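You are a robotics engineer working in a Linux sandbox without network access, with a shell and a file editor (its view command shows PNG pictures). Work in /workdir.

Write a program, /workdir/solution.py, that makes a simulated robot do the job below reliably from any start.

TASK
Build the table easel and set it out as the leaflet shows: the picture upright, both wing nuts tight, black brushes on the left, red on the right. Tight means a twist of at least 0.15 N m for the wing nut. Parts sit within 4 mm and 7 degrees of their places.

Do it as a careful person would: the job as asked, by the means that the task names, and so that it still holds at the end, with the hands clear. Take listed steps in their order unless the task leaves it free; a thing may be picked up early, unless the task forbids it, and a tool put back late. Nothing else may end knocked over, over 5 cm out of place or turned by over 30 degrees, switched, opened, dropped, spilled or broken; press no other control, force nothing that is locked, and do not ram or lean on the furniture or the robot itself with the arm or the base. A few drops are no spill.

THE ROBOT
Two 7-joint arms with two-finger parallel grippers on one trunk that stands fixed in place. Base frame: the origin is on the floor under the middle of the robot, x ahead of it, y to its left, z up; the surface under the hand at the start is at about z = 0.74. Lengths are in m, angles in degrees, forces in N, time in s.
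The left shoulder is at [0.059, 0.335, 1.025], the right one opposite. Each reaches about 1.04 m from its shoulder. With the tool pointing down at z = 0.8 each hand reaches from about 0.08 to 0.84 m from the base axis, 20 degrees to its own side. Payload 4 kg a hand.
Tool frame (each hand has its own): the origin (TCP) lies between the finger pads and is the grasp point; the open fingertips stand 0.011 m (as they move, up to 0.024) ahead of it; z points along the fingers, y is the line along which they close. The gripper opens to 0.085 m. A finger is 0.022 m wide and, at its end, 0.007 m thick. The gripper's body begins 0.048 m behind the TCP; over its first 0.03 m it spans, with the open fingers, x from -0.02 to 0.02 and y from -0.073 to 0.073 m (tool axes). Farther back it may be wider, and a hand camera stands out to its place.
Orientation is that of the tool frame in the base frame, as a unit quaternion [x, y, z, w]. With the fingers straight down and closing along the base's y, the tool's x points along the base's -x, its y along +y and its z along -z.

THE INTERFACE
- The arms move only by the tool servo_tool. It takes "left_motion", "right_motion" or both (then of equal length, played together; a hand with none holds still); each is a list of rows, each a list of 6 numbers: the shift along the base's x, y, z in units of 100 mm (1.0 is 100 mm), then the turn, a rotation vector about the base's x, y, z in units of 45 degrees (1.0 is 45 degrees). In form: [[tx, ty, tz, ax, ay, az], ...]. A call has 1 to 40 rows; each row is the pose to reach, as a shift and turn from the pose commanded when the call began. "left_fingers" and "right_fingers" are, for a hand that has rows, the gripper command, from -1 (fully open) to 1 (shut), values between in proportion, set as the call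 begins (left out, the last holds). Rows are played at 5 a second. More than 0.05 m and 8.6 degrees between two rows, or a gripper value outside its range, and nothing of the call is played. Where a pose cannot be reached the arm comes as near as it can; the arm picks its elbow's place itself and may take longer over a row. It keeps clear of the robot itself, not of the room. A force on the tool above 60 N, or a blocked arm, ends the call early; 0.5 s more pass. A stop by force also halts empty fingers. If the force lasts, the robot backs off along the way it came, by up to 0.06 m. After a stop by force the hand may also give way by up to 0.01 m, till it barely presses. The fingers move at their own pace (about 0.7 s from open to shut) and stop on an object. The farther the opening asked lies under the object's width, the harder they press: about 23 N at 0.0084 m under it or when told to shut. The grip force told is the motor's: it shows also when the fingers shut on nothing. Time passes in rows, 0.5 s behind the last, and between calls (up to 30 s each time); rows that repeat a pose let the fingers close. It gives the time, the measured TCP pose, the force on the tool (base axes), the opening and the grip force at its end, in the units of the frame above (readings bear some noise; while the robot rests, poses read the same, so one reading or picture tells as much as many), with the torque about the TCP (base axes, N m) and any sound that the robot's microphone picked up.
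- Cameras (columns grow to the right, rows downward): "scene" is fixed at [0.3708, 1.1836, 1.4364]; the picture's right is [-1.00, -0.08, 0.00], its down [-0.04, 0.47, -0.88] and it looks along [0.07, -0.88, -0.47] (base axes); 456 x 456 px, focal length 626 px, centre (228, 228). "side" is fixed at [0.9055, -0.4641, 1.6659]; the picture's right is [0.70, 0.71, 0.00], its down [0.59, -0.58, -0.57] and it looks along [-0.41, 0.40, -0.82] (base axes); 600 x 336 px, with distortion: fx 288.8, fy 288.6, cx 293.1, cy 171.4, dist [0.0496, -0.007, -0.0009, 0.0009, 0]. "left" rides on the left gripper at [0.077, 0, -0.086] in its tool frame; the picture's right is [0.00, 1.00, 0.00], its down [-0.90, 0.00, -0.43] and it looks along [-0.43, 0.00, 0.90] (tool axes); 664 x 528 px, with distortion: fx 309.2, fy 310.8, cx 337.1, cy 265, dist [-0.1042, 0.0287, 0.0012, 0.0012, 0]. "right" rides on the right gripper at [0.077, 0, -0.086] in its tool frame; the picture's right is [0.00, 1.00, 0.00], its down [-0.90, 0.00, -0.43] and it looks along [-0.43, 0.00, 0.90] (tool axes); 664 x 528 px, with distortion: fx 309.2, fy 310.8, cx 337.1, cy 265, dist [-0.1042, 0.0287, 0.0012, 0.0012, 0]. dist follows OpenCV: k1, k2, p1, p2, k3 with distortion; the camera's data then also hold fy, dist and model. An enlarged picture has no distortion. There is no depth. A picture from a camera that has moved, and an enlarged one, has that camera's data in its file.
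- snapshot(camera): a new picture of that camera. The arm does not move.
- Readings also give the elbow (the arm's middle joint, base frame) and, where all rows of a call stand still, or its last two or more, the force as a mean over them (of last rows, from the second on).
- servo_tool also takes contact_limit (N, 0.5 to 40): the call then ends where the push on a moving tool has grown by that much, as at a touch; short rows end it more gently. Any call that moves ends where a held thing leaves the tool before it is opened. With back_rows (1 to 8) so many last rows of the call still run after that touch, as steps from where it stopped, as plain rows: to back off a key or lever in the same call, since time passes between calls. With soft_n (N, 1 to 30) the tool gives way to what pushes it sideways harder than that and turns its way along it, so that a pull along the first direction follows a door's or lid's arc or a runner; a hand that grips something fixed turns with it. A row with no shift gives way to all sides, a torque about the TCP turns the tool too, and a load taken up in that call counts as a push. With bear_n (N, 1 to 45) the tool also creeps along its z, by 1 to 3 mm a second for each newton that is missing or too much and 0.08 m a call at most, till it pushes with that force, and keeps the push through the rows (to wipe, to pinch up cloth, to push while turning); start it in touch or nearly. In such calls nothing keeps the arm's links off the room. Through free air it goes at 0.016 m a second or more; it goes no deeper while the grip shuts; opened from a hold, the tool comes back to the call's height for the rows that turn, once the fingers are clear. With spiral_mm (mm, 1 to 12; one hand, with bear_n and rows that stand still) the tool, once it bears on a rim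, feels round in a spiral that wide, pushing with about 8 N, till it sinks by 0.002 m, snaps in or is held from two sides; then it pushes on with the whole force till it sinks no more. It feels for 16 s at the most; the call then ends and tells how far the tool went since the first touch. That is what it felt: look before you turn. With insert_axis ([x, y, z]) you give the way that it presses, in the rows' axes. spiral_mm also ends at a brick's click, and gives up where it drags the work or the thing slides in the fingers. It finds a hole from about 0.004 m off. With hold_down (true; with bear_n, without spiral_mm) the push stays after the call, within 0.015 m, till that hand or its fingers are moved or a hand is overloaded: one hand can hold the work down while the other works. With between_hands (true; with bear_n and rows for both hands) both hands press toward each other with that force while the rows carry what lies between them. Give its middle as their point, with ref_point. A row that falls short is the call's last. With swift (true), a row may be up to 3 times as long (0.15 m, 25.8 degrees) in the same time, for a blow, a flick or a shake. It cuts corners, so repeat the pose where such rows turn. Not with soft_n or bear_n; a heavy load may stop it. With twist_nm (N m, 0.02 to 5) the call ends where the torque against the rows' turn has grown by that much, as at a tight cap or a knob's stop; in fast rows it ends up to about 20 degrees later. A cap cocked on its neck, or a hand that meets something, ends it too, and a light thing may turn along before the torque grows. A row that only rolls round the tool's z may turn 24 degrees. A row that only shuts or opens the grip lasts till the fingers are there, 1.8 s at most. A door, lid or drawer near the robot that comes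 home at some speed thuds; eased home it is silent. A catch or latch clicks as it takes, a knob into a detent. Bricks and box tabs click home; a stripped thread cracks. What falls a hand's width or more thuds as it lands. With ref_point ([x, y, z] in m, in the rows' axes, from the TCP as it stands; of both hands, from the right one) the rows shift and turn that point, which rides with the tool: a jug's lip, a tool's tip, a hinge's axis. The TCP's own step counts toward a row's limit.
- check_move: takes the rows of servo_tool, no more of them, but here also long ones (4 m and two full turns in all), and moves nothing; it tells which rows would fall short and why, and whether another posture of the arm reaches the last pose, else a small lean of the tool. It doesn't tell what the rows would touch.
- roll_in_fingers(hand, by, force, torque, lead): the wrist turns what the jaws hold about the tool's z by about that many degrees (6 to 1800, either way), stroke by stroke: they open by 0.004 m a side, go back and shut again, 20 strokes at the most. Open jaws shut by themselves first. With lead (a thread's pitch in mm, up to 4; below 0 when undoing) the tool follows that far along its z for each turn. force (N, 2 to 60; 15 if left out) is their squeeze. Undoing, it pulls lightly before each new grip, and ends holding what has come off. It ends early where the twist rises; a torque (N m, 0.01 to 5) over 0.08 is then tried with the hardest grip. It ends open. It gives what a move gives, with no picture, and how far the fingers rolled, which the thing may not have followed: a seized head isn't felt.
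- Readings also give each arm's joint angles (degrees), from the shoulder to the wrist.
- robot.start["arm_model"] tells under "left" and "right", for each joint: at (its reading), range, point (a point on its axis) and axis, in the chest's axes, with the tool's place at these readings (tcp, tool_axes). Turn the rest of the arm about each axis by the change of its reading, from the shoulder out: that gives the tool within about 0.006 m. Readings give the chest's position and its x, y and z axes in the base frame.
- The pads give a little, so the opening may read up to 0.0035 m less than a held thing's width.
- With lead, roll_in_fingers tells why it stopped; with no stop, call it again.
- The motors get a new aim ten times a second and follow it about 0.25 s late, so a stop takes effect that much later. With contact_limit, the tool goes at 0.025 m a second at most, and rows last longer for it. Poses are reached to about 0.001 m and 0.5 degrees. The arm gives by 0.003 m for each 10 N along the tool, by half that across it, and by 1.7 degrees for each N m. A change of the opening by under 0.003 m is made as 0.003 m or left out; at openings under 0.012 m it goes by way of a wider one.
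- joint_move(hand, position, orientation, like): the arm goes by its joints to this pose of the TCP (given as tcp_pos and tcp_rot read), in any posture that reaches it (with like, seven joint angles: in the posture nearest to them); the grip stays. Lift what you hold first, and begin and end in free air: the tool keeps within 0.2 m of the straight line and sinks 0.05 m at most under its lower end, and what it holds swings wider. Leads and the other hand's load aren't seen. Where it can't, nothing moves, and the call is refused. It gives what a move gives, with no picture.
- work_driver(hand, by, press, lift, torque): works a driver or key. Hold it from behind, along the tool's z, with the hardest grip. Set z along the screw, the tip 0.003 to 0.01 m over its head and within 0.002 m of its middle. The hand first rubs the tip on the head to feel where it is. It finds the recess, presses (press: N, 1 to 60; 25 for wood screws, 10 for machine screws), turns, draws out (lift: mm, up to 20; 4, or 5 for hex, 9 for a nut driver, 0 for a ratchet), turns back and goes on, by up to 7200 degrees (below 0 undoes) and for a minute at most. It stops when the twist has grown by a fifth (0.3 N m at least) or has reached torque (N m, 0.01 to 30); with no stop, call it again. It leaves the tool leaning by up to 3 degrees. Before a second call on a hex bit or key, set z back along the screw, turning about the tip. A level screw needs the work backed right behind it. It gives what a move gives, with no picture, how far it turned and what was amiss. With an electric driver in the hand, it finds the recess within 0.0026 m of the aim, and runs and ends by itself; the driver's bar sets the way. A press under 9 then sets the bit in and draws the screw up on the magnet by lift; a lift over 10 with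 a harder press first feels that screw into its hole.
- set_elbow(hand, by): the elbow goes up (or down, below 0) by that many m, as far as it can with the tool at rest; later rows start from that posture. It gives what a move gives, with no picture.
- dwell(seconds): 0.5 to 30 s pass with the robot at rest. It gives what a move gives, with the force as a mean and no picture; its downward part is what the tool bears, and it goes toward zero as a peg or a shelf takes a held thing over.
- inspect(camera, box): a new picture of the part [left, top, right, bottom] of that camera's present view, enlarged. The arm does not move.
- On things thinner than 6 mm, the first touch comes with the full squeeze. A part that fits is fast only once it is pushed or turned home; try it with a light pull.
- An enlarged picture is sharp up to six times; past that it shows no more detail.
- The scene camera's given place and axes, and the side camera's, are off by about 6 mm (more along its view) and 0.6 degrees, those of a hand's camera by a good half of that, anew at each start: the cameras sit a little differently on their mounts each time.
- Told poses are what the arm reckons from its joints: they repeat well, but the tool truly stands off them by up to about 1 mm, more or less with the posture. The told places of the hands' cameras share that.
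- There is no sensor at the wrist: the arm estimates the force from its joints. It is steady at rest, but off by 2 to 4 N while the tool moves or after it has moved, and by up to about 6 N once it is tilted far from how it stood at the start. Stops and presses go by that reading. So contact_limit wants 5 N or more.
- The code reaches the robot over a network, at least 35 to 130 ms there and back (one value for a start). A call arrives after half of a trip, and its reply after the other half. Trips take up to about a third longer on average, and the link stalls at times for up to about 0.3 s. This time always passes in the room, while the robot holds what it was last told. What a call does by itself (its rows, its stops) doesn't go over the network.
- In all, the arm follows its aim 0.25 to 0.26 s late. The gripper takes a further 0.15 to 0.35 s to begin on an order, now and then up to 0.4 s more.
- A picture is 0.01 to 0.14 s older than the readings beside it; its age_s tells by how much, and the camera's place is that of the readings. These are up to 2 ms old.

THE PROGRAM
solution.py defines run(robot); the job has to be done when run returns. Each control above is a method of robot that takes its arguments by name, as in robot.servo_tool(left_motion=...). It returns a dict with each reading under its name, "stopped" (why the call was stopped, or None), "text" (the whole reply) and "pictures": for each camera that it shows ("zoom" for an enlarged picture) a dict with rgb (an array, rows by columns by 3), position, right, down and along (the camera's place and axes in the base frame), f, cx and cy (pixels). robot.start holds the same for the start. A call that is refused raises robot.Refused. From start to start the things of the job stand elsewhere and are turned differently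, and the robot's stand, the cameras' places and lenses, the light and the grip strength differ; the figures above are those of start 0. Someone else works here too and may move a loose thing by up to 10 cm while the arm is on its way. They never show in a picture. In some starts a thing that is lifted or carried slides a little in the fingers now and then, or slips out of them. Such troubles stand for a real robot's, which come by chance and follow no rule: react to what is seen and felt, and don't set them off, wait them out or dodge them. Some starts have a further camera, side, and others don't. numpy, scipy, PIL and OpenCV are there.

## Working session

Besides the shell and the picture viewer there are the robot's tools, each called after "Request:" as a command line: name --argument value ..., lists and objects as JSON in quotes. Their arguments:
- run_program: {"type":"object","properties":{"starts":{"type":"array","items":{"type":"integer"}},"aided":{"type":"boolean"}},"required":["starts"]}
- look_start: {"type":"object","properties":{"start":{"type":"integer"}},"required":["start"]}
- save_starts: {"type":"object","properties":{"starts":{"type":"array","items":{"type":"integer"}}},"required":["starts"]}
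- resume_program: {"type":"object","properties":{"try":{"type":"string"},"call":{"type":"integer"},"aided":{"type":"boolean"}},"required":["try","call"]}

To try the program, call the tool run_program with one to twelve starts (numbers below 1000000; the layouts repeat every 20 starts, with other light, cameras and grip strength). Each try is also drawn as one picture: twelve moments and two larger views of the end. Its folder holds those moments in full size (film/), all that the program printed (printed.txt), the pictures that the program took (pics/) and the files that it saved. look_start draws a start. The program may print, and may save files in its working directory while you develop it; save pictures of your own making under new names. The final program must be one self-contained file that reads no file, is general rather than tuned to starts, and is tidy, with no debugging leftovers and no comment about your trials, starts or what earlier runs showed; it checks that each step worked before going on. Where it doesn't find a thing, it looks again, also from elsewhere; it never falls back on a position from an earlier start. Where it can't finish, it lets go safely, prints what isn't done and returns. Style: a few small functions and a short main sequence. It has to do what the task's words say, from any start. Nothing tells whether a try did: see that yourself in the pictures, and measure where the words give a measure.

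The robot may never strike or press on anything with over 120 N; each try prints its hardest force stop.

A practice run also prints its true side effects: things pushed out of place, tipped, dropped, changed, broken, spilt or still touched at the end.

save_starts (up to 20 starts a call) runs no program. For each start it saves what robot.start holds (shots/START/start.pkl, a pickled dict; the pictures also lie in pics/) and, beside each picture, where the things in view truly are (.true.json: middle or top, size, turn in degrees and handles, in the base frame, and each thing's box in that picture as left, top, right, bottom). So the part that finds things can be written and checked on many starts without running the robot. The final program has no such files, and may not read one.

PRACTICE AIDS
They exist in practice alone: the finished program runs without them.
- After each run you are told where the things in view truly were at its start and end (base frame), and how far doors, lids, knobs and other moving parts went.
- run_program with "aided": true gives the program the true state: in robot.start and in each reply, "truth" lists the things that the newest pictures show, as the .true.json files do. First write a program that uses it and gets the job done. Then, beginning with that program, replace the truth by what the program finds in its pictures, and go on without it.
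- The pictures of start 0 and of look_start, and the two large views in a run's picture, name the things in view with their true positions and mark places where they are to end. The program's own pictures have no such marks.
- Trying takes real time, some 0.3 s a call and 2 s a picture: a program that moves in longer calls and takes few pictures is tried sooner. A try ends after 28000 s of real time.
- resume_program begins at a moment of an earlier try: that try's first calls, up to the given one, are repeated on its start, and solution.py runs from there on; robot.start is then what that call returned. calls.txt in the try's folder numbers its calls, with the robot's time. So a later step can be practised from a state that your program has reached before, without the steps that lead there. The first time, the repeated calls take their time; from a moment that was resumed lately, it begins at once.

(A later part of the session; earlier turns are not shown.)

```bash
cd /workdir; cat dev/h_seeing.py dev/j_nuts.py
```

```text
# ----------------------------------------------------------------------------------------------
# Keeping track of the parts by eye
# ----------------------------------------------------------------------------------------------
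def shape_of(parts, frame, radius=np.inf):
    """The parts as one shape about the frame, with their edges near it."""
    shape = Shape()
    for part in parts:
        shape.include(part.shape, inv(frame) @ part.pose)
    return shape.within(radius)


def see_group(bench, views, parts, frame, spread, changes=None, radius=np.inf):
    """Corrects the poses of parts that are one body, from their edges near the frame. Gives the views' support."""
    shape, screens = shape_of(parts, frame, radius), bench.screens(*parts)
    if changes is None:
        pose, support = refine(views, shape, frame, spread, screens=screens)
    else:
        pose, support = relocate(views, shape, frame, spread, changes, screens)
    trace('  group', parts[0].kind, len(parts), radius, inv(frame) @ pose, support)
    for part in parts if support > 0.3 else ():
        part.pose = pose @ inv(frame) @ part.pose
    return support


def see_lying(bench, part, view):
    """Corrects the pose of a part that lies about where it was last seen. Gives the view's support."""
    turning = min(15, 600 / FOOTPRINTS[part.kind][1])
    return see_group(bench, [view], [part], shift(*part.middle), (2, 2, 1, 0.4, 0.4, turning / 2),
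                     grid((7, 1), (7, 1), None, None, None, (turning, turning / 3)))


def see_held(hand):
    """Looks at the load and corrects how it sits in the fingers. Tells whether it has slid."""
    corners = corners_of(hand.load.boxes)
    view = hand.look(np.r_[corners, corners - 0.02 * Z, around(hand.felt, 0.015)])
    pads, screens = hand.felt @ at(z=12), hand.bench.screens()
    shape, spread = Shape().include(hand.load.shape, at(z=-12) @ hand.taken), (1.2, 0.3, 1.2, 0.3, 1, 0.3)
    down = -pads[2, :3] * (1, 0, 1)
    slides = np.array([at(*down * way) @ ry(angle) for way in range(-8, 36) for angle in range(-12, 13, 2)])
    pose, support = relocate([view], shape, pads, spread, slides, screens)
    if support < 0.65:
        pose, support = relocate([view], shape, pose, spread, grid((14, 2), None, (14, 2), None, (45, 2.5)), screens)
    trace('held', hand.load.kind, inv(pads) @ pose, support)
    hand.hold = inv(hand.felt) @ pose @ at(z=-12) @ hand.taken
    hand.load.pose = hand.felt @ hand.hold
    distance, angle = apart(pads, pose)
    if distance > 4 * MM or angle > 4:
        trace('SLID')
        hand.taken = hand.hold
    return hand.taken is hand.hold


def see_easel(bench, *views):
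    """Corrects the pose of the base and of the uprights, which lean in their sockets. Gives the views' support."""
    base = bench.base
    level = shift(*base.pose[:2, 3], (base.pose[2, 3] + TABLE) / 2) @ rz(yaw_of(base.pose)) @ inv(base.pose)
    for part in bench.built:
        part.pose = level @ part.pose
    support = see_group(bench, views, bench.built, base.pose, (2, 2, 1, 0.4, 0.4, 0.7))
    for reach, enough in ((6, 0.7), (24, 0.45)):
        if support < enough:
            support = see_group(bench, views, bench.built, base.pose, (2, 2, 1, 0.4, 0.4, 0.7),
                                grid((reach, reach / 8), (reach, reach / 8), None, None, None, (reach / 3, reach / 12)))
    rack = [part for part in bench.built[1:] if support > 0.3 and (part.kind == 'upright' or is_on_uprights(part.seat))]
    if any(part.kind == 'head rail' for part in rack):
        see_group(bench, views, rack, base.pose @ FOOT, (0.4, 0.4, 0.3, 0.4, 0.6, 0.6),
                  grid(None, None, None, (1.2, 0.3), (1.8, 0.3), (2, 1)))
        return support
    rests = [inv(seat_of(bench, part.seat)) @ part.pose for part in rack[2:]]
    for part in rack[:2]:
        socket = base.pose @ part.seat
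        lean = turn(np.degrees(np.cross(Z, carry(inv(socket) @ part.pose, 0.2 * Z) / 0.2)))
        guess = socket @ lean @ rz(yaw_of(inv(socket) @ part.pose))
        pose, seen = relocate(views, part.shape, guess, (0.4, 0.4, 0.3, 0.6, 0.6, 0.5),
                              grid(None, None, None, (1.8, 0.3), (1.8, 0.3)), bench.screens(part))
        part.pose = pose if seen > 0.58 else guess
        trace('  upright', inv(socket) @ pose, seen)
    for part, rest in zip(rack[2:], rests):
        part.pose = seat_of(bench, part.seat) @ rest
    return support


def upright_at(bench, seat):
    return min(bench.all('upright'), key=lambda part: abs(part.seat[1, 3] - seat[1, 3]))


def see_stud(bench, view, seat):
    """Corrects the pose of the upright under the seat from the tip of its screw, which has play in the head rail."""
    upright = upright_at(bench, seat)
    shape, tip = stud_shape(24), upright.pose @ STUD
    guess = search([view], shape, tip, grid((3, 0.25), (3, 0.25)), 0.3)[0]
    pose, support = refine([view], shape, guess, (1, 1, 0.1, 0, 0, 0), (0.6, 0.4, 0.3))
    trace('  stud', inv(tip) @ pose, support)
    if support > 0.5:
        upright.pose = pose @ inv(STUD)


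def is_on_uprights(seat):
    local = carry(inv(FOOT), place_of(seat))
    return abs(local[0]) < 0.02 and local[2] > 0.03


def seat_of(bench, seat):
    """Where a seat of the base's frame is now. Those on the uprights lean with the nearest one, or with both."""
    uprights = [part for part in bench.all('upright') if part.seat is not None and part.seat[1, 3] * seat[1, 3] > -1e-4]
    if not is_on_uprights(seat):
        return bench.base.pose @ seat
    tops = [carry(part.pose, 0.2 * Z) for part in sorted(uprights, key=lambda part: part.seat[1, 3])]
    up = unit(sum(part.pose[:3, 2] for part in uprights))
    ahead = unit(np.cross(tops[1] - tops[0] if len(tops) == 2 else bench.base.pose[:3, 1], up))
    rack = shift(*np.mean([place_of(part.pose) for part in uprights], axis=0))
    rack[:3, :3] = np.c_[ahead, np.cross(up, ahead), up]
    return rack @ shift(y=-np.mean([part.seat[1, 3] for part in uprights])) @ inv(FOOT) @ seat


def view_of(bench, part, unlike=None):
    """A close view of where the part is thought to be."""
    hand, corners = nearest_hand(bench, part.middle), corners_of(part.boxes)
    leans = (45, 30, 55, 10) if part.kind == 'picture' and part.seat is not None else LOOK_LEANS
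    return hand.go_and_look(part.middle, 0.27 + np.ptp(corners, axis=0).max() / 2, leans=leans, unlike=unlike,
                            points=np.r_[corners, around(shift(*part.middle), 0.07)])


def is_near(pose, other):
    distance, angle = apart(pose, other)
    return distance < 2.6 * MM and angle < 4


def plainly_sits(bench, part, view):
    """Tells whether one view leaves no doubt that the part is in its seat."""
    see_easel(bench, view)
    pose, support = refine([view], part.shape, part.pose, np.full(6, 1.5), screens=bench.screens(part))
    trace('seated', part.kind, inv(part.pose) @ pose, support)
    return support > 0.78 and is_near(pose, part.pose)


def is_at_seat(bench, part):
    """Looks from two sides whether the part is at its seat. One that stands askew and can be lifted counts as loose again."""
    views = [view_of(bench, part)]
    views.append(view_of(bench, part, views[0]))
    see_easel(bench, *views)
    changes = {'nut': grid(None, None, (6, 2), None, None, (90, 7.5)), 'picture': grid((4, 2), (12, 2))}
    pose, support = relocate(views, part.shape, part.pose, np.full(6, 1.5),
                             changes.get(part.kind, grid((10, 2), (10, 2), (6, 3))), bench.screens(part))
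    trace('seated2', part.kind, inv(part.pose) @ pose, support)
    if support > SURE and part.kind in ('picture', 'palette', 'pot') and not is_near(pose, part.pose):
        part.pose, part.lay, part.seat = pose, pose, None
    elif support > SURE and part.kind == 'nut':
        part.pose = pose
    return support > SURE


def look_across(hand):
    """Has a free hand look at the uprights, which the other's load may hide from its own camera."""
    with contextlib.suppress(Trouble):
        hand.fingers(FULL_OPENING)
        see_easel(hand.bench, hand.go_and_look(carry(hand.bench.base.pose @ FOOT, 0.17 * Z), 0.33, leans=(45, 55, 30, 65)))
    hand.park()


def find_easel(hand):
    """Looks at the whole easel, and searches for it if it has been moved."""
    bench, base = hand.bench, hand.bench.base
    view = hand.go_and_look(carry(base.pose, (0, 0, 0.05)), 0.42)
    if see_easel(bench, view) < 0.5:
        guess = search([view], base.shape, base.pose, grid((110, 4), (110, 4), None, None, None, (30, 3)), 4)[0]
        change = locate([view], base.shape, guess, 6, 3)[0] @ inv(base.pose)
        for part in bench.built:
            part.pose = change @ part.pose
        if see_easel(bench, view) < 0.4:
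            raise Trouble('the easel is not to be seen')


# ----------------------------------------------------------------------------------------------
# Screwing a wing nut on
# ----------------------------------------------------------------------------------------------
FORK = 0.017        # the opening with which the fingers straddle the nut loosely
WIDE = 0.042        # the opening with which they pass round its wings
SWEEP = 270         # how far the wrist may turn in one stroke
SLACK = 29          # how far the wings lag behind the fork
TIGHT = 0.4         # by how many N m the twist's reading, which is good to 0.1, has to grow


class Fork:
    """The fingers about the axis of a nut, leaning if need be. Angles count clockwise, from 0 to SWEEP."""

    def __init__(self, hand, nut, lean, start):
        self.hand, self.nut, self.lean = hand, nut, lean
        self.frame = nut.pose @ rz(-start)

    def pose(self, angle, rise=0.0):
        """The tool's pose at an angle, with the fingertips as low as the washer allows, or that many mm higher."""
        middle = carry(self.nut.pose, 0.011 * Z)
        frame = shift(*middle - place_of(self.frame)) @ self.frame @ rz(-angle) @ pointing(90, 0)
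        frame = shift(*middle) @ turn(self.lean) @ shift(*-middle) @ frame
        axis = self.nut.pose[:3, 2] @ frame[:3, :3]
        ahead = (10 - np.abs(axis[:2]) @ (11, 14)) / -axis[2]
        return moved(frame @ at(z=ahead - finger_tip(FORK)), rise * MM * self.nut.pose[:3, 2])

    def sweep(self):
        return [self.pose(0, 45)] + [self.pose(angle) for angle in np.linspace(0, SWEEP, 5)]

    @property
    def angle(self):
        """The angle that the tool has."""
        return wrap(turn_of(inv(self.pose(SWEEP / 2)) @ self.hand.felt)[2]) + SWEEP / 2

    @property
    def wings(self):
        """The least angle at which the fingers lie along the wings."""
        return -yaw_of(inv(self.frame) @ self.nut.pose) % 180

    def turn_to(self, angle, step, rise=0.0, **options):
        angles = np.linspace(self.angle, angle, int(abs(angle - self.angle) / step) + 2)
        return self.hand.follow([self.pose(angle, rise) for angle in angles], **options)

    def straddle(self, opening):
        """Turns the open fingers back to the wings and closes them to that opening."""
        self.turn_to(self.wings, 20, 3)
        self.hand.go(self.pose(self.wings))
        self.hand.fingers(opening)

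    def drove_to(self, angle):
        """Notes that the wings have been turned to that angle. The thread's pitch is 1 mm."""
        by = max(0.0, angle - self.wings)
        self.nut.pose = self.nut.pose @ rz(-by) @ at(z=-by / 360)


def start_thread(hand, goal):
    """Turns the nut, which is on the tip of its screw, under a light push, and lets it go."""
    poses = [goal.short(goal.drop - MM) @ rz(-angle) @ hand.grip.pose for angle in range(0, goal.twist + 1, 6)]
    hand.follow(poses, twist_nm=0.6)
    hand.go(hand.felt)
    hand.load = None
    hand.fingers(WIDE)


def see_nut(hand, nut, earlier=None):
    """Corrects the pose of a nut on its screw, along it only with an earlier view. Gives the angle that it lagged by."""
    views = [hand.look(around(nut.pose, 0.03))] + [earlier] * bool(earlier)
    changes = grid((4, 1), (4, 1), (6, 3) if earlier else None, None, None, (90, 7.5))
    pose, support = relocate(views, nut.shape, nut.pose, (1.5, 1.5, 3 * bool(earlier), 0.1, 0.1, 6), changes)
    trace('  nut', inv(nut.pose) @ pose, support)
    if support < 0.45:
        raise Lost(nut) if earlier else Trouble('the nut is not where it should be')
    lag, nut.pose = yaw_of(inv(nut.pose) @ pose), pose
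    return abs(lag)


def set_fork(bench, nut, handy):
    """Brings the hand that can best turn the nut over it, leaning toward its shoulder as far as it must."""
    options = []
    for hand in bench.hands.values():
        hand.chain.avoid, hand.chain.tops = hand.other.chain.column, bench.tops()
        axis = unit(np.cross(nut.pose[:3, 2], hand.chain.points[1] - place_of(nut.pose)))
        for lean in range(0, 33, 4):
            forks = [Fork(hand, nut, lean * axis, start) for start in range(0, 360, 45)]
            options += [(hand.chain.effort(fork.sweep(), hand.joints) + lean / 10 + (hand is not handy), fork) for fork in forks]
            if min(cost for cost, _ in options) < lean / 10 + 2:
                break
    cost, fork = min(options, key=lambda option: option[0])
    trace('fork', cost, fork.hand.side, np.linalg.norm(fork.lean))
    if not np.isfinite(cost):
        raise Trouble('the nut is out of reach')
    fork.hand.other.park()
    fork.hand.fingers(WIDE)
    fork.hand.travel(fork.sweep()[0], fork.sweep()[1:])
    see_easel(bench, fork.hand.look())
    first = fork.hand.look(around(nut.pose, 0.03))
    fork.turn_to(120, 8, 45)
    see_nut(fork.hand, nut, first)
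    fork.hand.go(fork.pose(120), step=0.006)
    return fork


def stroke(fork):
    """Spins the nut with the fingers loosely astride it. Tells whether it stopped following them."""
    hand = fork.hand
    fork.straddle(FORK)
    width, prised = hand.opening, False
    for angle in np.linspace(fork.wings, SWEEP, int((SWEEP - fork.wings) / 30) + 2)[1:]:
        fork.turn_to(angle, 16)
        prised = hand.opening > width + 1.5 * MM
        if prised:
            break
    trace('stroke', prised and 'prised', fork.angle - fork.wings, width * 1000, hand.opening * 1000)
    fork.drove_to(fork.angle - SLACK)
    hand.fingers(WIDE)
    return see_nut(hand, fork.nut) > 25 or prised


def tighten(fork):
    """Shuts the fingers on the nut and turns till the twist is high or prises them open. Tells whether it did."""
    hand = fork.hand
    fork.straddle(0)
    calm, width, twists, tight = hand.torque, hand.opening, [0.0], False
    for angle in np.arange(5, 86, 5):
        hand.follow([fork.pose(fork.wings + angle)])
        twists.append((calm - hand.torque) @ hand.felt[:3, 2])
        trace('    twist', angle, twists[-1], hand.opening * 1000, hand.force)
        tight = 2 * MM < width < 20 * MM and (min(twists[-2:]) > TIGHT or twists[-1] > 1.6 * TIGHT or hand.opening > width + 3 * MM)
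        if tight or (angle > 50 and max(twists[-2:]) < 0.2):
            break
    trace('tighten', tight, fork.angle - fork.wings, np.array(twists[-3:]), width * 1000, hand.opening * 1000)
    fork.drove_to(fork.angle - SLACK * tight)
    hand.fingers(WIDE)
    return tight


def run_down(bench, nut, handy):
    """Spins a nut that has caught its thread down its screw, stroke by stroke, and tightens it on its washer."""
    fork = set_fork(bench, nut, handy)
    for _ in range(24):
        if stroke(fork) and tighten(fork) and (inv(seat_of(bench, nut.seat)) @ nut.pose)[2, 3] < 3.5 * MM:
            return fork.hand.back_off(0.04)
    raise Trouble('the nut did not get tight')
```

```bash
cd /workdir; cat dev/i_handling.py
```

```text
# ----------------------------------------------------------------------------------------------
# Taking a part and putting it in its seat
# ----------------------------------------------------------------------------------------------
PECKS = 1.3 * np.array([(0, 0), (1, 0), (-1, 0), (0, 0), (0, 1), (0, -1), (2, 0), (-2, 0), (1, 1), (0, 0), (-1, -1), (1, -1),
                        (-1, 1), (0, 2), (0, -2), (0, 0), (3, 0), (-3, 0)])     # in mm: along the line of sight, and across it


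def touch_floor(hand, pose):
    """Lowers the fingertips till the floor holds them back. Gives the pose at the height where it does."""
    for depth in (4, 5.5, 7, 8.5):
        hand.go(moved(pose, -depth * MM * Z), step=1.5 * MM)
        if hand.felt[2, 3] - hand.pose[2, 3] > 1.6 * MM:
            break
    trace('floor', depth, (place_of(hand.felt) - place_of(pose)) * 1000, hand.force)
    return moved(pose, (hand.felt[2, 3] - pose[2, 3]) * Z)


def take(hand, part, grip, then):
    """Takes the part with that grip and lifts it, if it can in a posture that serves for the poses in then too."""
    hand.other.park()
    hand.fingers(grip.open)
    ready, *later = taking(part, grip)
    hand.mind_surroundings()
    alone, both = (hand.chain.effort([ready, *later, *more], hand.joints) for more in ([], then))
    part.failed.append(grip.pose)
    hand.travel(ready, later + then * bool(both < alone + 3))
    view = hand.look(np.r_[corners_of(part.boxes), around(shift(*part.middle), 0.02)])
    if see_lying(hand.bench, part, view) - CHANCE.get(part.kind, 0) < SURE - 0.04:
        raise Lost(part)
    part.lay = part.pose
    ready, taken, lifted = taking(part, grip)
    hand.aim(taken @ shift(z=-0.03))
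    if hand.creep(taken @ at(z=-3 * grip.grounded), taken[:3, 2], 0.005, 8) > 2.5 * MM:
        raise Trouble(f'the fingers met something on the way to the {part.kind}')
    if grip.grounded:
        taken = touch_floor(hand, taken)
        hand.go(taken)
    hand.fingers(0)
    trace('gripped', hand.opening * 1000, grip.width * 1000, hand.force)
    if not (3 * MM if grip.blind else grip.width - 3.5 * MM) < hand.opening < grip.width + 2.5 * MM:
        hand.fingers(max(grip.open, hand.opening + 0.006))
        raise Lost(part)
    off = inv(hand.felt) @ taken
    hand.pick_up(part, shift(*place_of(off) * (1, 0, 1)) @ ry(turn_of(off)[1]) @ inv(grip.pose))
    hand.go(lifted, step=0.008)
    height = corners_of(part.boxes)[:, 2].min()
    see_held(hand)
    part.failed.pop()
    if corners_of(part.boxes)[:, 2].min() < height - 5 * MM:
        hand.go(moved(lifted, (height - corners_of(part.boxes)[:, 2].min()) * Z), step=0.008)


def push(bench, part):
    """Slides a part that cannot be taken where it lies."""
    _, hand, opening, poses, after = plan_push(bench, part)
    if not hand:
        raise Lost(part)
    hand.other.park()
    hand.fingers(opening)
    hand.travel(poses[0], poses[1:])
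    if hand.creep(poses[1], poses[1][:3, 2], 0.005, 8) < 4 * MM:
        hand.go(*poses[2:], step=0.005, contact_limit=12)
        part.pose = part.lay = hand.felt @ inv(poses[-1]) @ after
        hand.go(moved(hand.felt, place_of(poses[-2]) - place_of(poses[-1])))
    hand.back_off(0.04)
    raise Lost(part)


def bring(hand, goal):
    """Takes the load toward its goal and stops in free air; by a new way if it has slid."""
    for _ in range(3):
        poses = placing(goal, hand.grip)
        hand.travel(poses[0], poses[1:], short=True)
        if not see_held(hand):
            return
    raise Trouble(f'the {hand.load.kind} keeps sliding')


def step_aside(hand, mouth, distance):
    """Takes the load a step aside, to where the camera sees the most of what lies round the mouth of its seat."""
    gap, things, shape = hand.gap_finder(), hand.bench.screens(*hand.bench.built), shape_of(hand.bench.built, mouth, 2 * distance)
    carried = np.concatenate([gripper_boxes(round(hand.opening, 3))[:11], hand.hold @ hand.load.shape.boxes])
    least = min(gap(hand.pose) - MM, 0.008)

    def merit(pose):
        hand.lens.told = pose @ CAMERA
        seen = len(hand.lens.contour(shape, mouth, np.concatenate([things, pose @ carried]))[0])
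        return seen / np.linalg.norm(place_of(hand.lens.told) - place_of(mouth)) ** 2

    steps = [moved(hand.pose, distance * rz(hand.yaw + angle)[:3, 0] + 0.012 * Z) for angle in range(0, 360, 45)]
    for pose in sorted(steps, key=merit, reverse=True):
        if all(gap(other) > least for other in line(hand.pose, pose, 0.008)) and hand.chain.track(hand.joints, [pose])[1][0] < np.inf:
            trace('aside', place_of(inv(hand.pose) @ pose) * 1000)
            return hand.go(pose, step=0.012)


def line_up(hand, seat, turned):
    """Finds the seat from where the load hovers and from a step aside, and brings the load up to it. Gives its goal."""
    bench, how = hand.bench, HANDLING[hand.load.kind]
    goal = how.goal(seat_of(bench, seat), turned)
    hover, mouth = placing(goal, hand.grip)[0], goal.short(goal.depth)
    hand.go(hover, step=0.012)
    views = [hand.look_past_load()]
    step_aside(hand, mouth, how.peek)
    see_held(hand)
    views.append(hand.look_past_load(np.r_[corners_of(mouth @ hand.load.shape.boxes), around(mouth, 1.25 * how.peek)]))
    if see_easel(bench, *views) < 0.4:
        raise Trouble('the easel is not where it was')
    see_group(bench, views, bench.built, mouth, (0.5, 0.5, 0.5, 0.04, 0.04, 0.3), radius=0.085)
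    if hand.load.kind in ON_STUD:
        see_stud(bench, views[1], seat)
    goal = how.goal(seat_of(bench, seat), turned)
    hand.go(placing(goal, hand.grip)[0], step=0.012)
    hand.go(goal.short(goal.depth + 6 * MM) @ inv(hand.hold), step=0.006)
    trace('lined', inv(mouth) @ goal.short(goal.depth))
    return goal


def way_left(hand, goal):
    return (place_of(goal.pose) - place_of(hand.load.pose)) @ goal.way


def feed(hand, goal, short, step, limit):
    """Moves the load toward its goal till that much is left or it is held up. Gives the way that is left."""
    left = short + hand.creep(goal.short(short) @ inv(hand.hold), goal.way, step, limit)
    trace('feed', left * 1000, inv(goal.pose) @ hand.load.pose)
    return left


def feel_stud(hand, goal):
    """Touches the screw's tip with the rim of the load, and corrects the goal along the line of sight."""
    aside = copy.copy(goal)
    aside.pose = goal.pose @ at(y=4.7)
    hand.go(aside.short(goal.depth + 4 * MM) @ inv(hand.hold), step=0.002)
    higher = feed(hand, aside, goal.depth - 7 * MM, 0.7 * MM, 6) - goal.depth
    hand.go(aside.short(goal.depth + higher + 3 * MM) @ inv(hand.hold), step=0.002)
    sight = place_of(hand.felt @ CAMERA) - place_of(goal.short(goal.depth))
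    trace('tip', higher * 1000)
    if higher > -5 * MM:
        goal.pose = moved(goal.pose, -sight * higher / (sight @ goal.way))


def shove(hand, pose, way, limit):
    """Pushes the tool along the way to the pose with up to limit N, making up for the arm's give. Then it eases off."""
    calm, trim = hand.force, np.zeros(3)
    give = hand.chain.give(hand.joints, way)
    for _ in range(40):
        error = place_of(pose) - place_of(hand.felt)
        left, push = error @ way, (calm - hand.force) @ way
        if left < 0.3 * MM or push > limit:
            break
        trim += 0.3 * (error - left * way)
        ahead = (place_of(hand.pose) - place_of(pose)) @ way + min(left + 1.5 * MM, 3 * MM)
        if hand.go(moved(pose, ahead * way + trim + (give - (give @ way) * way) * (push + 2) * (push > 1.5)), step=2 * MM):
            raise Trouble('the push was stopped')
    trace('shove', left * 1000, push, (error - left * way) * 1000, calm - hand.force - push * way)
    hand.go(hand.felt, step=3 * MM)
    return left


def has_entered(hand, goal):
    """Tries the mouth of the seat with the load."""
    if hand.load.kind == 'peg':
        left = shove(hand, goal.short(13 * MM) @ inv(hand.hold), goal.way, 18)
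        see_held(hand)
        return left < 3 * MM and way_left(hand, goal) < 18 * MM
    inside = max(goal.depth - 11 * MM, goal.drop)
    feed(hand, goal, inside, 0.7 * MM, 6)
    if hand.load.kind not in ON_STUD:
        see_held(hand)
    return way_left(hand, goal) < inside + 2.5 * MM and apart(goal.pose, hand.load.pose)[1] < 2.5


def enter(hand, seat, turned):
    """Gets the load into the mouth of its seat, pecking round where it should be if need be. Gives its goal."""
    for count, peck in enumerate(PECKS):
        if count % 6 == 3 and hand.load.kind in ('ledge', 'clamp bar', 'head rail'):
            look_across(hand.other)
        if count % 3 == 0:
            seen = line_up(hand, seat, turned)
            if hand.load.kind in ON_STUD:
                feel_stud(hand, seen)
            aside = unit(np.cross(seen.way, place_of(seen.short(seen.depth)) - place_of(hand.felt @ CAMERA)))
        goal = copy.copy(seen)
        goal.pose = moved(seen.pose, peck @ [np.cross(aside, seen.way), aside] * MM)
        hand.aim(goal.short(goal.depth + 3 * MM) @ inv(hand.hold))
        trace('peck', count)
        if has_entered(hand, goal):
            return goal
        hand.go(moved(hand.felt, (way_left(hand, goal) - goal.depth - 4 * MM) * goal.way), step=0.003)
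    raise Trouble(f'the {hand.load.kind} did not enter its seat')


def slide_home(hand, goal):
    """Takes a load that has entered its seat the rest of the way, a piece at a time, and keeps it straight."""
    for _ in range(7):
        if way_left(hand, goal) < goal.drop + 7 * MM:
            return feed(hand, goal, goal.drop or -3 * MM, 0.7 * MM, 5)
        feed(hand, goal, max(way_left(hand, goal) - 0.045, goal.drop + 4 * MM), 3 * MM, 8)
        see_held(hand)
    raise Trouble(f'the {hand.load.kind} stuck on its way')


def press_peg_home(hand, seat):
    """Pushes on the peg's head with the leading edge of the shut fingertips, till it meets the upright."""
    home = seat_of(hand.bench, seat)
    way, slant = home[:3, 0], shift(*carry(home, -0.016 * X) - place_of(hand.pose)) @ hand.pose
    pushing = slant @ at(11, 0, -finger_tip(0) + 1)
    hand.go(moved(hand.pose, -0.02 * way), step=0.008)
    hand.go(moved(pushing, -0.027 * way), step=0.008)
    hand.fingers(0)
    for limit in (25, 38):
        if shove(hand, moved(pushing, 6 * MM * way), way, limit) < 6.5 * MM:
            break
    hand.go(moved(hand.pose, -0.008 * way))
    hand.fingers(0.03)


def hold_upright(hand, busy):
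    """Takes an upright by its screw and presses it down, so that the base cannot slide. Gives the upright."""
    hand.fingers(0.024)
    hand.mind_surroundings()
    for cost, upright, grip in ways_to_hold(hand, busy, 100)[:6]:
        route = hand.best_route(upright.pose @ at(z=55) @ grip, [upright.pose @ grip])
        if route:
            break
    else:
        trace('hold', hand.side, np.inf)
        raise Trouble('there is no room to hold the easel')
    trace('hold', hand.side, cost, upright.seat[1, 3], grip)
    hand.drive(*route)
    see_easel(hand.bench, hand.look())
    hand.go(upright.pose @ at(z=30) @ grip, upright.pose @ at(z=4) @ grip, step=0.008)
    hand.fingers(0)
    hand.follow([hand.pose] * 8, bear_n=34, hold_down=True, insert_axis=(-upright.pose[:3, 2]).tolist())
    trace('holding', hand.opening * 1000, hand.force, inv(upright.pose) @ hand.felt @ inv(grip))
    return upright


def leave_upright(hand, upright):
    """Takes the spring out of the arm before the fingers open, lest they plunge, and lifts them off the screw."""
    up = upright.pose[:3, 2]
    for _ in range(8):
        if hand.force @ up > 4:
            hand.go(moved(hand.pose, max(2, 0.4 * hand.force @ up) * MM * up))
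    trace('unloaded', hand.force @ up, inv(upright.pose) @ hand.felt)
    hand.pose = hand.felt
    hand.fingers(0.032)
    hand.go(moved(hand.pose, 0.055 * up), step=0.01)
    hand.settle()


def seat_peg(hand, seat, turned):
    """Sets the peg into its hole and presses it home, while the other hand holds the easel."""
    upright = hold_upright(hand.other, placing(HANDLING['peg'].goal(seat_of(hand.bench, seat), turned), hand.grip))
    try:
        enter(hand, seat, turned)
        hand.let_go()
        press_peg_home(hand, seat)
    finally:
        leave_upright(hand.other, upright)


def put_in(hand, seat, turned):
    """Takes the load to its seat and leaves it there. If that does not work, it draws the load back."""
    bench, part, how = hand.bench, hand.load, HANDLING[hand.load.kind]
    hand.misses += 1
    bring(hand, how.goal(seat_of(bench, seat), turned))
    if see_easel(bench, hand.look_past_load()) < 0.4:
        find_easel(hand)
        bring(hand, how.goal(seat_of(bench, seat), turned))
    goal = how.goal(seat_of(bench, seat), turned)
    hand.go(placing(goal, hand.grip)[0], step=0.015)
    checkpoint(hand.bench, 'hover ' + part.kind)
    try:
        if part.kind == 'nut':
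            start_thread(hand, enter(hand, seat, turned))
        elif part.kind == 'peg':
            seat_peg(hand, seat, turned)
        else:
            slide_home(hand, enter(hand, seat, turned))
            hand.let_go()
    except Trouble:
        if hand.load:
            back = max(0, goal.depth + goal.hover - way_left(hand, goal))
            hand.go(moved(hand.felt, -back * goal.way), step=0.004, contact_limit=15)
        raise
    hand.back_off(0.04)
    part.seat = seat
    if part.kind != 'nut':
        part.pose = seat_of(bench, seat) @ (np.eye(4) if part.kind == 'picture' else turned)


def set_down(hand, goal):
    """Leaves the load at a free place."""
    part = hand.load
    bring(hand, goal)
    hand.go(placing(goal, hand.grip)[0], step=0.015)
    feed(hand, goal, 0, 2 * MM, 5)
    hand.let_go()
    hand.back_off(0.04)
    part.pose = part.lay = goal.pose if goal.turned is None else goal.turned
    part.failed = []
```

```bash
cd /workdir; cat dev/k_job.py; cat dev/offsim.py; cat dev/sum.sh dev/seg.sh
```

```text
# ----------------------------------------------------------------------------------------------
# The job
# ----------------------------------------------------------------------------------------------
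PATIENCE = 45       # how many moves a step may take

# The leaflet's steps: the kind of part, its colour, and its seat in the base's frame.
STEPS = [
    ('upright', None, FOOT @ at(0, -60)), ('upright', None, FOOT @ at(0, 60)),
    ('peg', None, FOOT @ at(-9, 60, 50)), ('peg', None, FOOT @ at(-9, -60, 50)),
    ('ledge', None, FOOT @ at(-7, 0, 57)), ('picture', None, FOOT @ at(-15.5, 0, 73)),
    ('clamp bar', None, FOOT @ at(-7, 0, 178)), ('head rail', None, FOOT @ at(0, 0, 205)),
    ('washer', None, FOOT @ at(0, 60, 215)), ('washer', None, FOOT @ at(0, -60, 215)),
    ('nut', None, FOOT @ at(0, 60, 217)), ('nut', None, FOOT @ at(0, -60, 217)),
    ('palette', None, at(-64.2, 0, 18.4)), ('pot', None, at(-62.2, 112.2, 18.4)), ('pot', None, at(-62.2, -112.2, 18.4)),
    ('brush', 'black', at(72, 128.2, 18.4)), ('brush', 'black', at(18, 128.2, 18.4)),
    ('brush', 'red', at(72, -128.2, 18.4)), ('brush', 'red', at(18, -128.2, 18.4)),
]


def loose_parts(bench, kind, colour):
    """The parts of that kind that are still to be built in. If none is known, one is searched for."""
    parts = [part for part in bench.all(kind) if part.seat is None and part.colour == colour]
    if not parts:
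        near = bench.all('small tray')[0] if kind in LOOSE else bench.base
        parts = [Part(kind, find(bench, kind, place_of(near.pose), bench.strays))]
        parts[0].colour = colour
        bench.add(parts[0])
    return parts


def refind(bench, part, seat):
    """Looks for a part that slipped or has been moved: in its seat, where it lay, and then round where it was last."""
    last, part.fast = part.middle, False
    bench.parts.append(part)
    if seat is not None:
        home = seat_of(bench, seat)
        if np.linalg.norm(np.cross(place_of(part.pose) - place_of(home), home[:3, :3] @ HANDLING[part.kind].way)) < 0.012:
            part.pose, part.seat = home @ at(z=4 * (part.kind == 'nut')), seat
            if is_at_seat(bench, part):
                return
    part.pose, part.seat = part.lay, None
    if np.linalg.norm((part.middle - last)[:2]) < 0.06 and see_lying(bench, part, view_of(bench, part)) > PLAIN:
        return
    bench.parts.remove(part)
    near = np.array([*last[:2], TABLE])
    pose, support = examine(bench, part.kind, shift(*near)) if FOOTPRINTS[part.kind][1] < 100 else (None, 0)
    part.pose = part.lay = pose if support > PLAIN else find(bench, part.kind, near)
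    part.failed = []
    bench.add(part)


def in_the_way(bench, part, seat):
    """A loose pot or nut without which the part could go to the seat, or None."""
    for other in [other for other in bench.parts if other.kind in LOOSE and other.seat is None and other is not part]:
        bench.parts.remove(other)
        hand = plan_seat(bench, part, seat_of(bench, seat))[1]
        bench.parts.append(other)
        if hand:
            return other
    return None


def set_aside(bench, part, seat, holder):
    """Sets a part down elsewhere: if it is wanted for a seat, in a handier way for that."""
    _, hand, grip, goal = plan_rest(bench, part, seat if seat is None else seat_of(bench, seat), holder)
    if not (hand or holder):
        return push(bench, part)
    if not hand:
        _, hand, grip, goal = plan_release(bench, holder)
    if not hand:
        raise Trouble(f'there is no place within reach for the {part.kind}')
    if not holder:
        take(hand, part, grip, placing(goal, grip))
    set_down(hand, goal)
    checkpoint(bench, 'set down ' + part.kind)


def move_part(bench, parts, seat, holder):
    """Puts one of the parts in the seat or, if no grip serves for that, sets it or what hinders it aside."""
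    plans = [(plan_seat(bench, part, seat_of(bench, seat), holder), part) for part in parts]
    (_, hand, grip, goal), part = min(plans, key=lambda option: option[0][0])
    if hand and not (holder and holder.misses > 1):
        if not holder:
            take(hand, part, grip, placing(goal, grip))
        return put_in(hand, seat, goal.turned)
    hindrance = None if holder else in_the_way(bench, part, seat)
    return set_aside(bench, hindrance, None, None) if hindrance else set_aside(bench, part, seat, holder)


def make_fast(bench, part):
    """Tightens a nut. Any other part is checked by eye: from where the hand is or, in doubt, from two sides."""
    hand = min(bench.hands.values(), key=lambda hand: np.linalg.norm(place_of(hand.felt) - part.middle))
    if part.kind == 'nut':
        run_down(bench, part, hand)
    elif not (part.kind != 'picture' and plainly_sits(bench, part, hand.look()) or is_at_seat(bench, part)):
        raise Lost(part)
    part.fast = part.seat is not None
    checkpoint(bench, 'done ' + part.kind)


def advance(bench, kind, colour, seat):
    """Does the next thing that one of the leaflet's steps needs."""
    holder = next((hand for hand in bench.hands.values() if hand.load), None)
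    if holder:
        see_held(holder)
        if holder.load.kind == kind:
            move_part(bench, [holder.load], seat, holder)
        else:
            set_aside(bench, holder.load, None, holder)
    elif bench.lost:
        part = bench.lost.pop()
        refind(bench, part, seat if part.kind == kind else None)
    elif bench.seated(seat):
        make_fast(bench, bench.seated(seat))
    else:
        move_part(bench, loose_parts(bench, kind, colour), seat, None)


def free_hands(bench):
    """After a trouble: draws the hands back from whatever they are near."""
    for hand in bench.hands.values():
        hand.pose = hand.felt
        if hand.gap_finder()(hand.pose) < ROOM - 5 * MM:
            if hand.load:
                hand.go(moved(hand.pose, 0.015 * Z), step=0.005, contact_limit=12)
            else:
                hand.fingers(max(hand.opening, 0.024))
                hand.back_off(0.04)


def is_done(bench, seat):
    return bool(bench.seated(seat)) and bench.seated(seat).fast


def do_step(bench, kind, colour, seat):
    """Works on one of the leaflet's steps till it is done."""
    troubles, shaken = [], False
    for _ in range(PATIENCE):
        if is_done(bench, seat):
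            return
        try:
            if shaken:
                shaken = False
                free_hands(bench)
            advance(bench, kind, colour, seat)
        except Trouble as trouble:
            trace('TROUBLE', kind, trouble)
            troubles, shaken = troubles + [trouble], True
            if sum(isinstance(other, Missing) for other in troubles) > 2:
                raise
            if isinstance(trouble, Lost) and trouble.part in bench.parts:
                bench.parts.remove(trouble.part)
                bench.lost.append(trouble.part)
            checkpoint(bench, 'trouble')
    raise troubles[-1] if troubles else Trouble(f'the {kind} could not be brought to its seat')


def look_over(bench):
    """Checks once more the parts that merely stand in their seats, and puts back any that has left it."""
    for kind, colour, seat in sorted(STEPS, key=lambda step: step[2][1, 3]):
        if kind in ('palette', 'pot', 'brush'):
            bench.seated(seat).fast = False
            do_step(bench, kind, colour, seat)
    picture = bench.all('picture')[0]
    picture.fast = is_at_seat(bench, picture)
    if not (picture.fast and picture.seat is not None):
        raise Trouble('the picture has shifted under the clamp bar')


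def stand_clear(hand):
    """Sets down what the hand may still hold, and takes it away from the work."""
    for _ in range(3):
        try:
            free_hands(hand.bench)
            if hand.load:
                goal = plan(hand.bench, hand.load, rest_goals(hand.bench, hand.load), hand)[3] or plan_release(hand.bench, hand)[3]
                set_down(hand, goal or Goal(moved(hand.load.pose, (TABLE - corners_of(hand.load.boxes)[:, 2].min()) * Z)))
            return hand.park()
        except Trouble as trouble:
            print(f'The {hand.side} hand: {trouble}.')


def run(robot):
    bench = Bench(robot)
    try:
        find_kit(bench)
        for step in STEPS:
            do_step(bench, *step)
        look_over(bench)
    except Trouble as trouble:
        print(f'Stopped: {trouble}. Not done:', ', '.join(kind for kind, _, seat in STEPS if not is_done(bench, seat)))
    for hand in bench.hands.values():
        stand_clear(hand)
# offline kinematic run of the whole job: offsim.py [-v] n..
import sys; A=sys.argv[1:]; __name__='x'
exec(open('/workdir/dev/plantest.py').read()); exec(open('/workdir/dev/fake.py').read())
SEED=int(os.environ.get('SEED',0)); NUTS=pickle.load(open('/workdir/dev/nuts.pkl','rb')) if os.path.exists('/workdir/dev/nuts.pkl') else {}
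Hand.look=_look; checkpoint=lambda *a:0; LOG=[]
def trace(*a):
    LOG.append(a)
    if '-v' in A and a[0] in ('plan','TROUBLE','hold','short','stroke'): print('  ',*map(fmt,a))
refine=lambda views,shape,pose,*a,**k:(pose,1.0); relocate=refine
see_stud=lambda *a:0; see_nut=lambda *a:90
_press=press_peg_home
def press_peg_home(*a):
    OUT.append('hold %s%.1f'%[l for l in LOG if l[0]=='hold'][-1][1:3]+'%+.0f'%([l for l in LOG if l[0]=='hold'][-1][3]*100))
    try: _press(*a)
    except Lost: pass
def tighten(fork): OUT.append('fork %s%.0f'%(fork.hand.side[0],np.linalg.norm(fork.lean))); return True
PLACES={0:[(.405,-.238),(.487,-.478)],1:[(.32,-.215),(.37,-.42)],2:[(.475,-.347),(.415,-.545)],5:[(.33,-.275),(.275,-.213)],6:[(.44,-.497),(.32,-.397)],12:[(.455,-.64),(.24,-.372)],16:[(.2,-.263),(.205,-.367)],17:[(.455,-.21),(.435,-.453)]}
View.__init__.__defaults__; _take=take
def take(hand,part,grip,then):
    _f=hand.fingers
    def f(o):
        if o==0: R.width[hand.side]=grip.width
        _f(o)
    hand.fingers=f
    try: _take(hand,part,grip,then)
    finally: del hand.fingers
    OUT.append('%s %s%.1f'%(part.kind[:3],hand.side[0],[l for l in LOG if l[0]=='plan' and len(l)>5 and l[5] is grip.pose][-1][2]))
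_drive=Hand.drive
def drive(self,*a):
    gap=self.gap_finder(); g=[]; R.watch=lambda s,T:g.append(gap(T)); _drive(self,*a); R.watch=None
    if min(g)<0.002: OUT.append('[gap %.0f]'%(min(g)*1000))
Hand.drive=drive
def world(n):
    b=make(n); T=truth(n); bar=T['easel clamp bar'][0]; rng=np.random.default_rng(n+SEED)
    if n in (1,5,6,17): b.all('clamp bar')[0].pose=shift(*bar[:2],.74+.005*(n==6))@rz(bar[3])@RESTS['clamp bar'][0]
    for p,c in zip(b.all('brush'),('black','red','black','red')): p.colour=c
    t=b.all('small tray')[0].pose
    def lie(xy):
        for k in range(200):
            q=np.array([*xy,0])+rng.normal(0,.0002*k,3)*(1,1,0); P=shift(q[0],q[1],b.floor(q[None])[0])@rz(rng.uniform(0,360))@RESTS['nut'][rng.integers(1,4)]
            if clearance(moved(P,.003*Z)@SHAPES['nut'].boxes,b.screens())>.001: return P
    for P in NUTS.get(n,{}).get('nuts') or [lie(xy) for xy in PLACES.get(n,[carry(t,(-.12,.04,0))[:2],carry(t,(-.06,-.17,0))[:2]])]: b.parts.append(Part('nut',P))
    return b.parts,NUTS.get(n,{}).get('clutter',NO_BOXES)
if 'lib' not in A:
  for n in [int(a) for a in A if a[0]!='-']:
    R=Fake(n); b=Bench(R); b.parts,b.clutter=world(n); OUT=[]; t=time.time()
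    for h in b.hands.values(): h.park()
    for kind,colour,seat in STEPS:
        k=len(LOG); skip=any(a[1:] in ('nuts','pegs') for a in A) and '-'+kind+'s' not in A
        try: ok=not skip and not do_step(b,kind,colour,seat)
        except Trouble as e: ok=False
        OUT+=['T:'+str(l[2])[:30] for l in LOG[k:] if l[0]=='TROUBLE'][:2]
        if not ok:
            OUT+=[kind+' FAIL']*(not skip); p=[p for p in b.all(kind) if p.seat is None and p.colour==colour][0]; p.pose=seat_of(b,seat); p.seat=seat; p.fast=True
            for h in b.hands.values(): h.load=None
    print(n,'cpu %.0f sim %.0f swing %.0f calls %d'%(time.time()-t,R.t,R.swing,R.n),' '.join(OUT),flush=True)
#!/bin/bash
# sum.sh run: one line of events for each start
for d in /workdir/runs/$1*; do echo -n "== ${d##*start}: "; grep -E "${P:-checkpoint done|}TROUBLE|STOPPED|SLID|EXC|SURVEY|peck [1-9]|set down|ALL DONE" $d/log.txt | sed 's/ [0-9]*s\]/]/; s/=== checkpoint //; s/TROUBLE [a-z]* \(bar \|rail \)\?/T /; s/ is not where it was/ LOST/; s/no way to move the .* is within reach/NOWAY/; s/\[//; s/\]//; s/T the /T /; s/peck [0-9]*/peck/' | awk '{k=$0; sub(/^[0-9]* /,"",k); if(k!=p) printf "%s%s", (c>1?"x" c "; ":(NR>1?"; ":"")), $0; c=(k!=p)?1:c+1; p=k}' | cut -c1-${W:-900}; echo; done
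#!/bin/bash
# seg.sh run from to [pattern to drop]
cat /workdir/runs/$1*/log.txt | awk -F'[][ ]' -v a=$2 -v b=$3 '$2>=a && $2<=b' | grep -v "    later\|  upright <\|  rectangle\|checkpoint trouble" | grep -Ev "${4:-XXXX}" | sed 's/ [0-9]*s\]/]/; s/  */ /g' | awk '!s[$0]++' | cut -c1-${W:-170}
```

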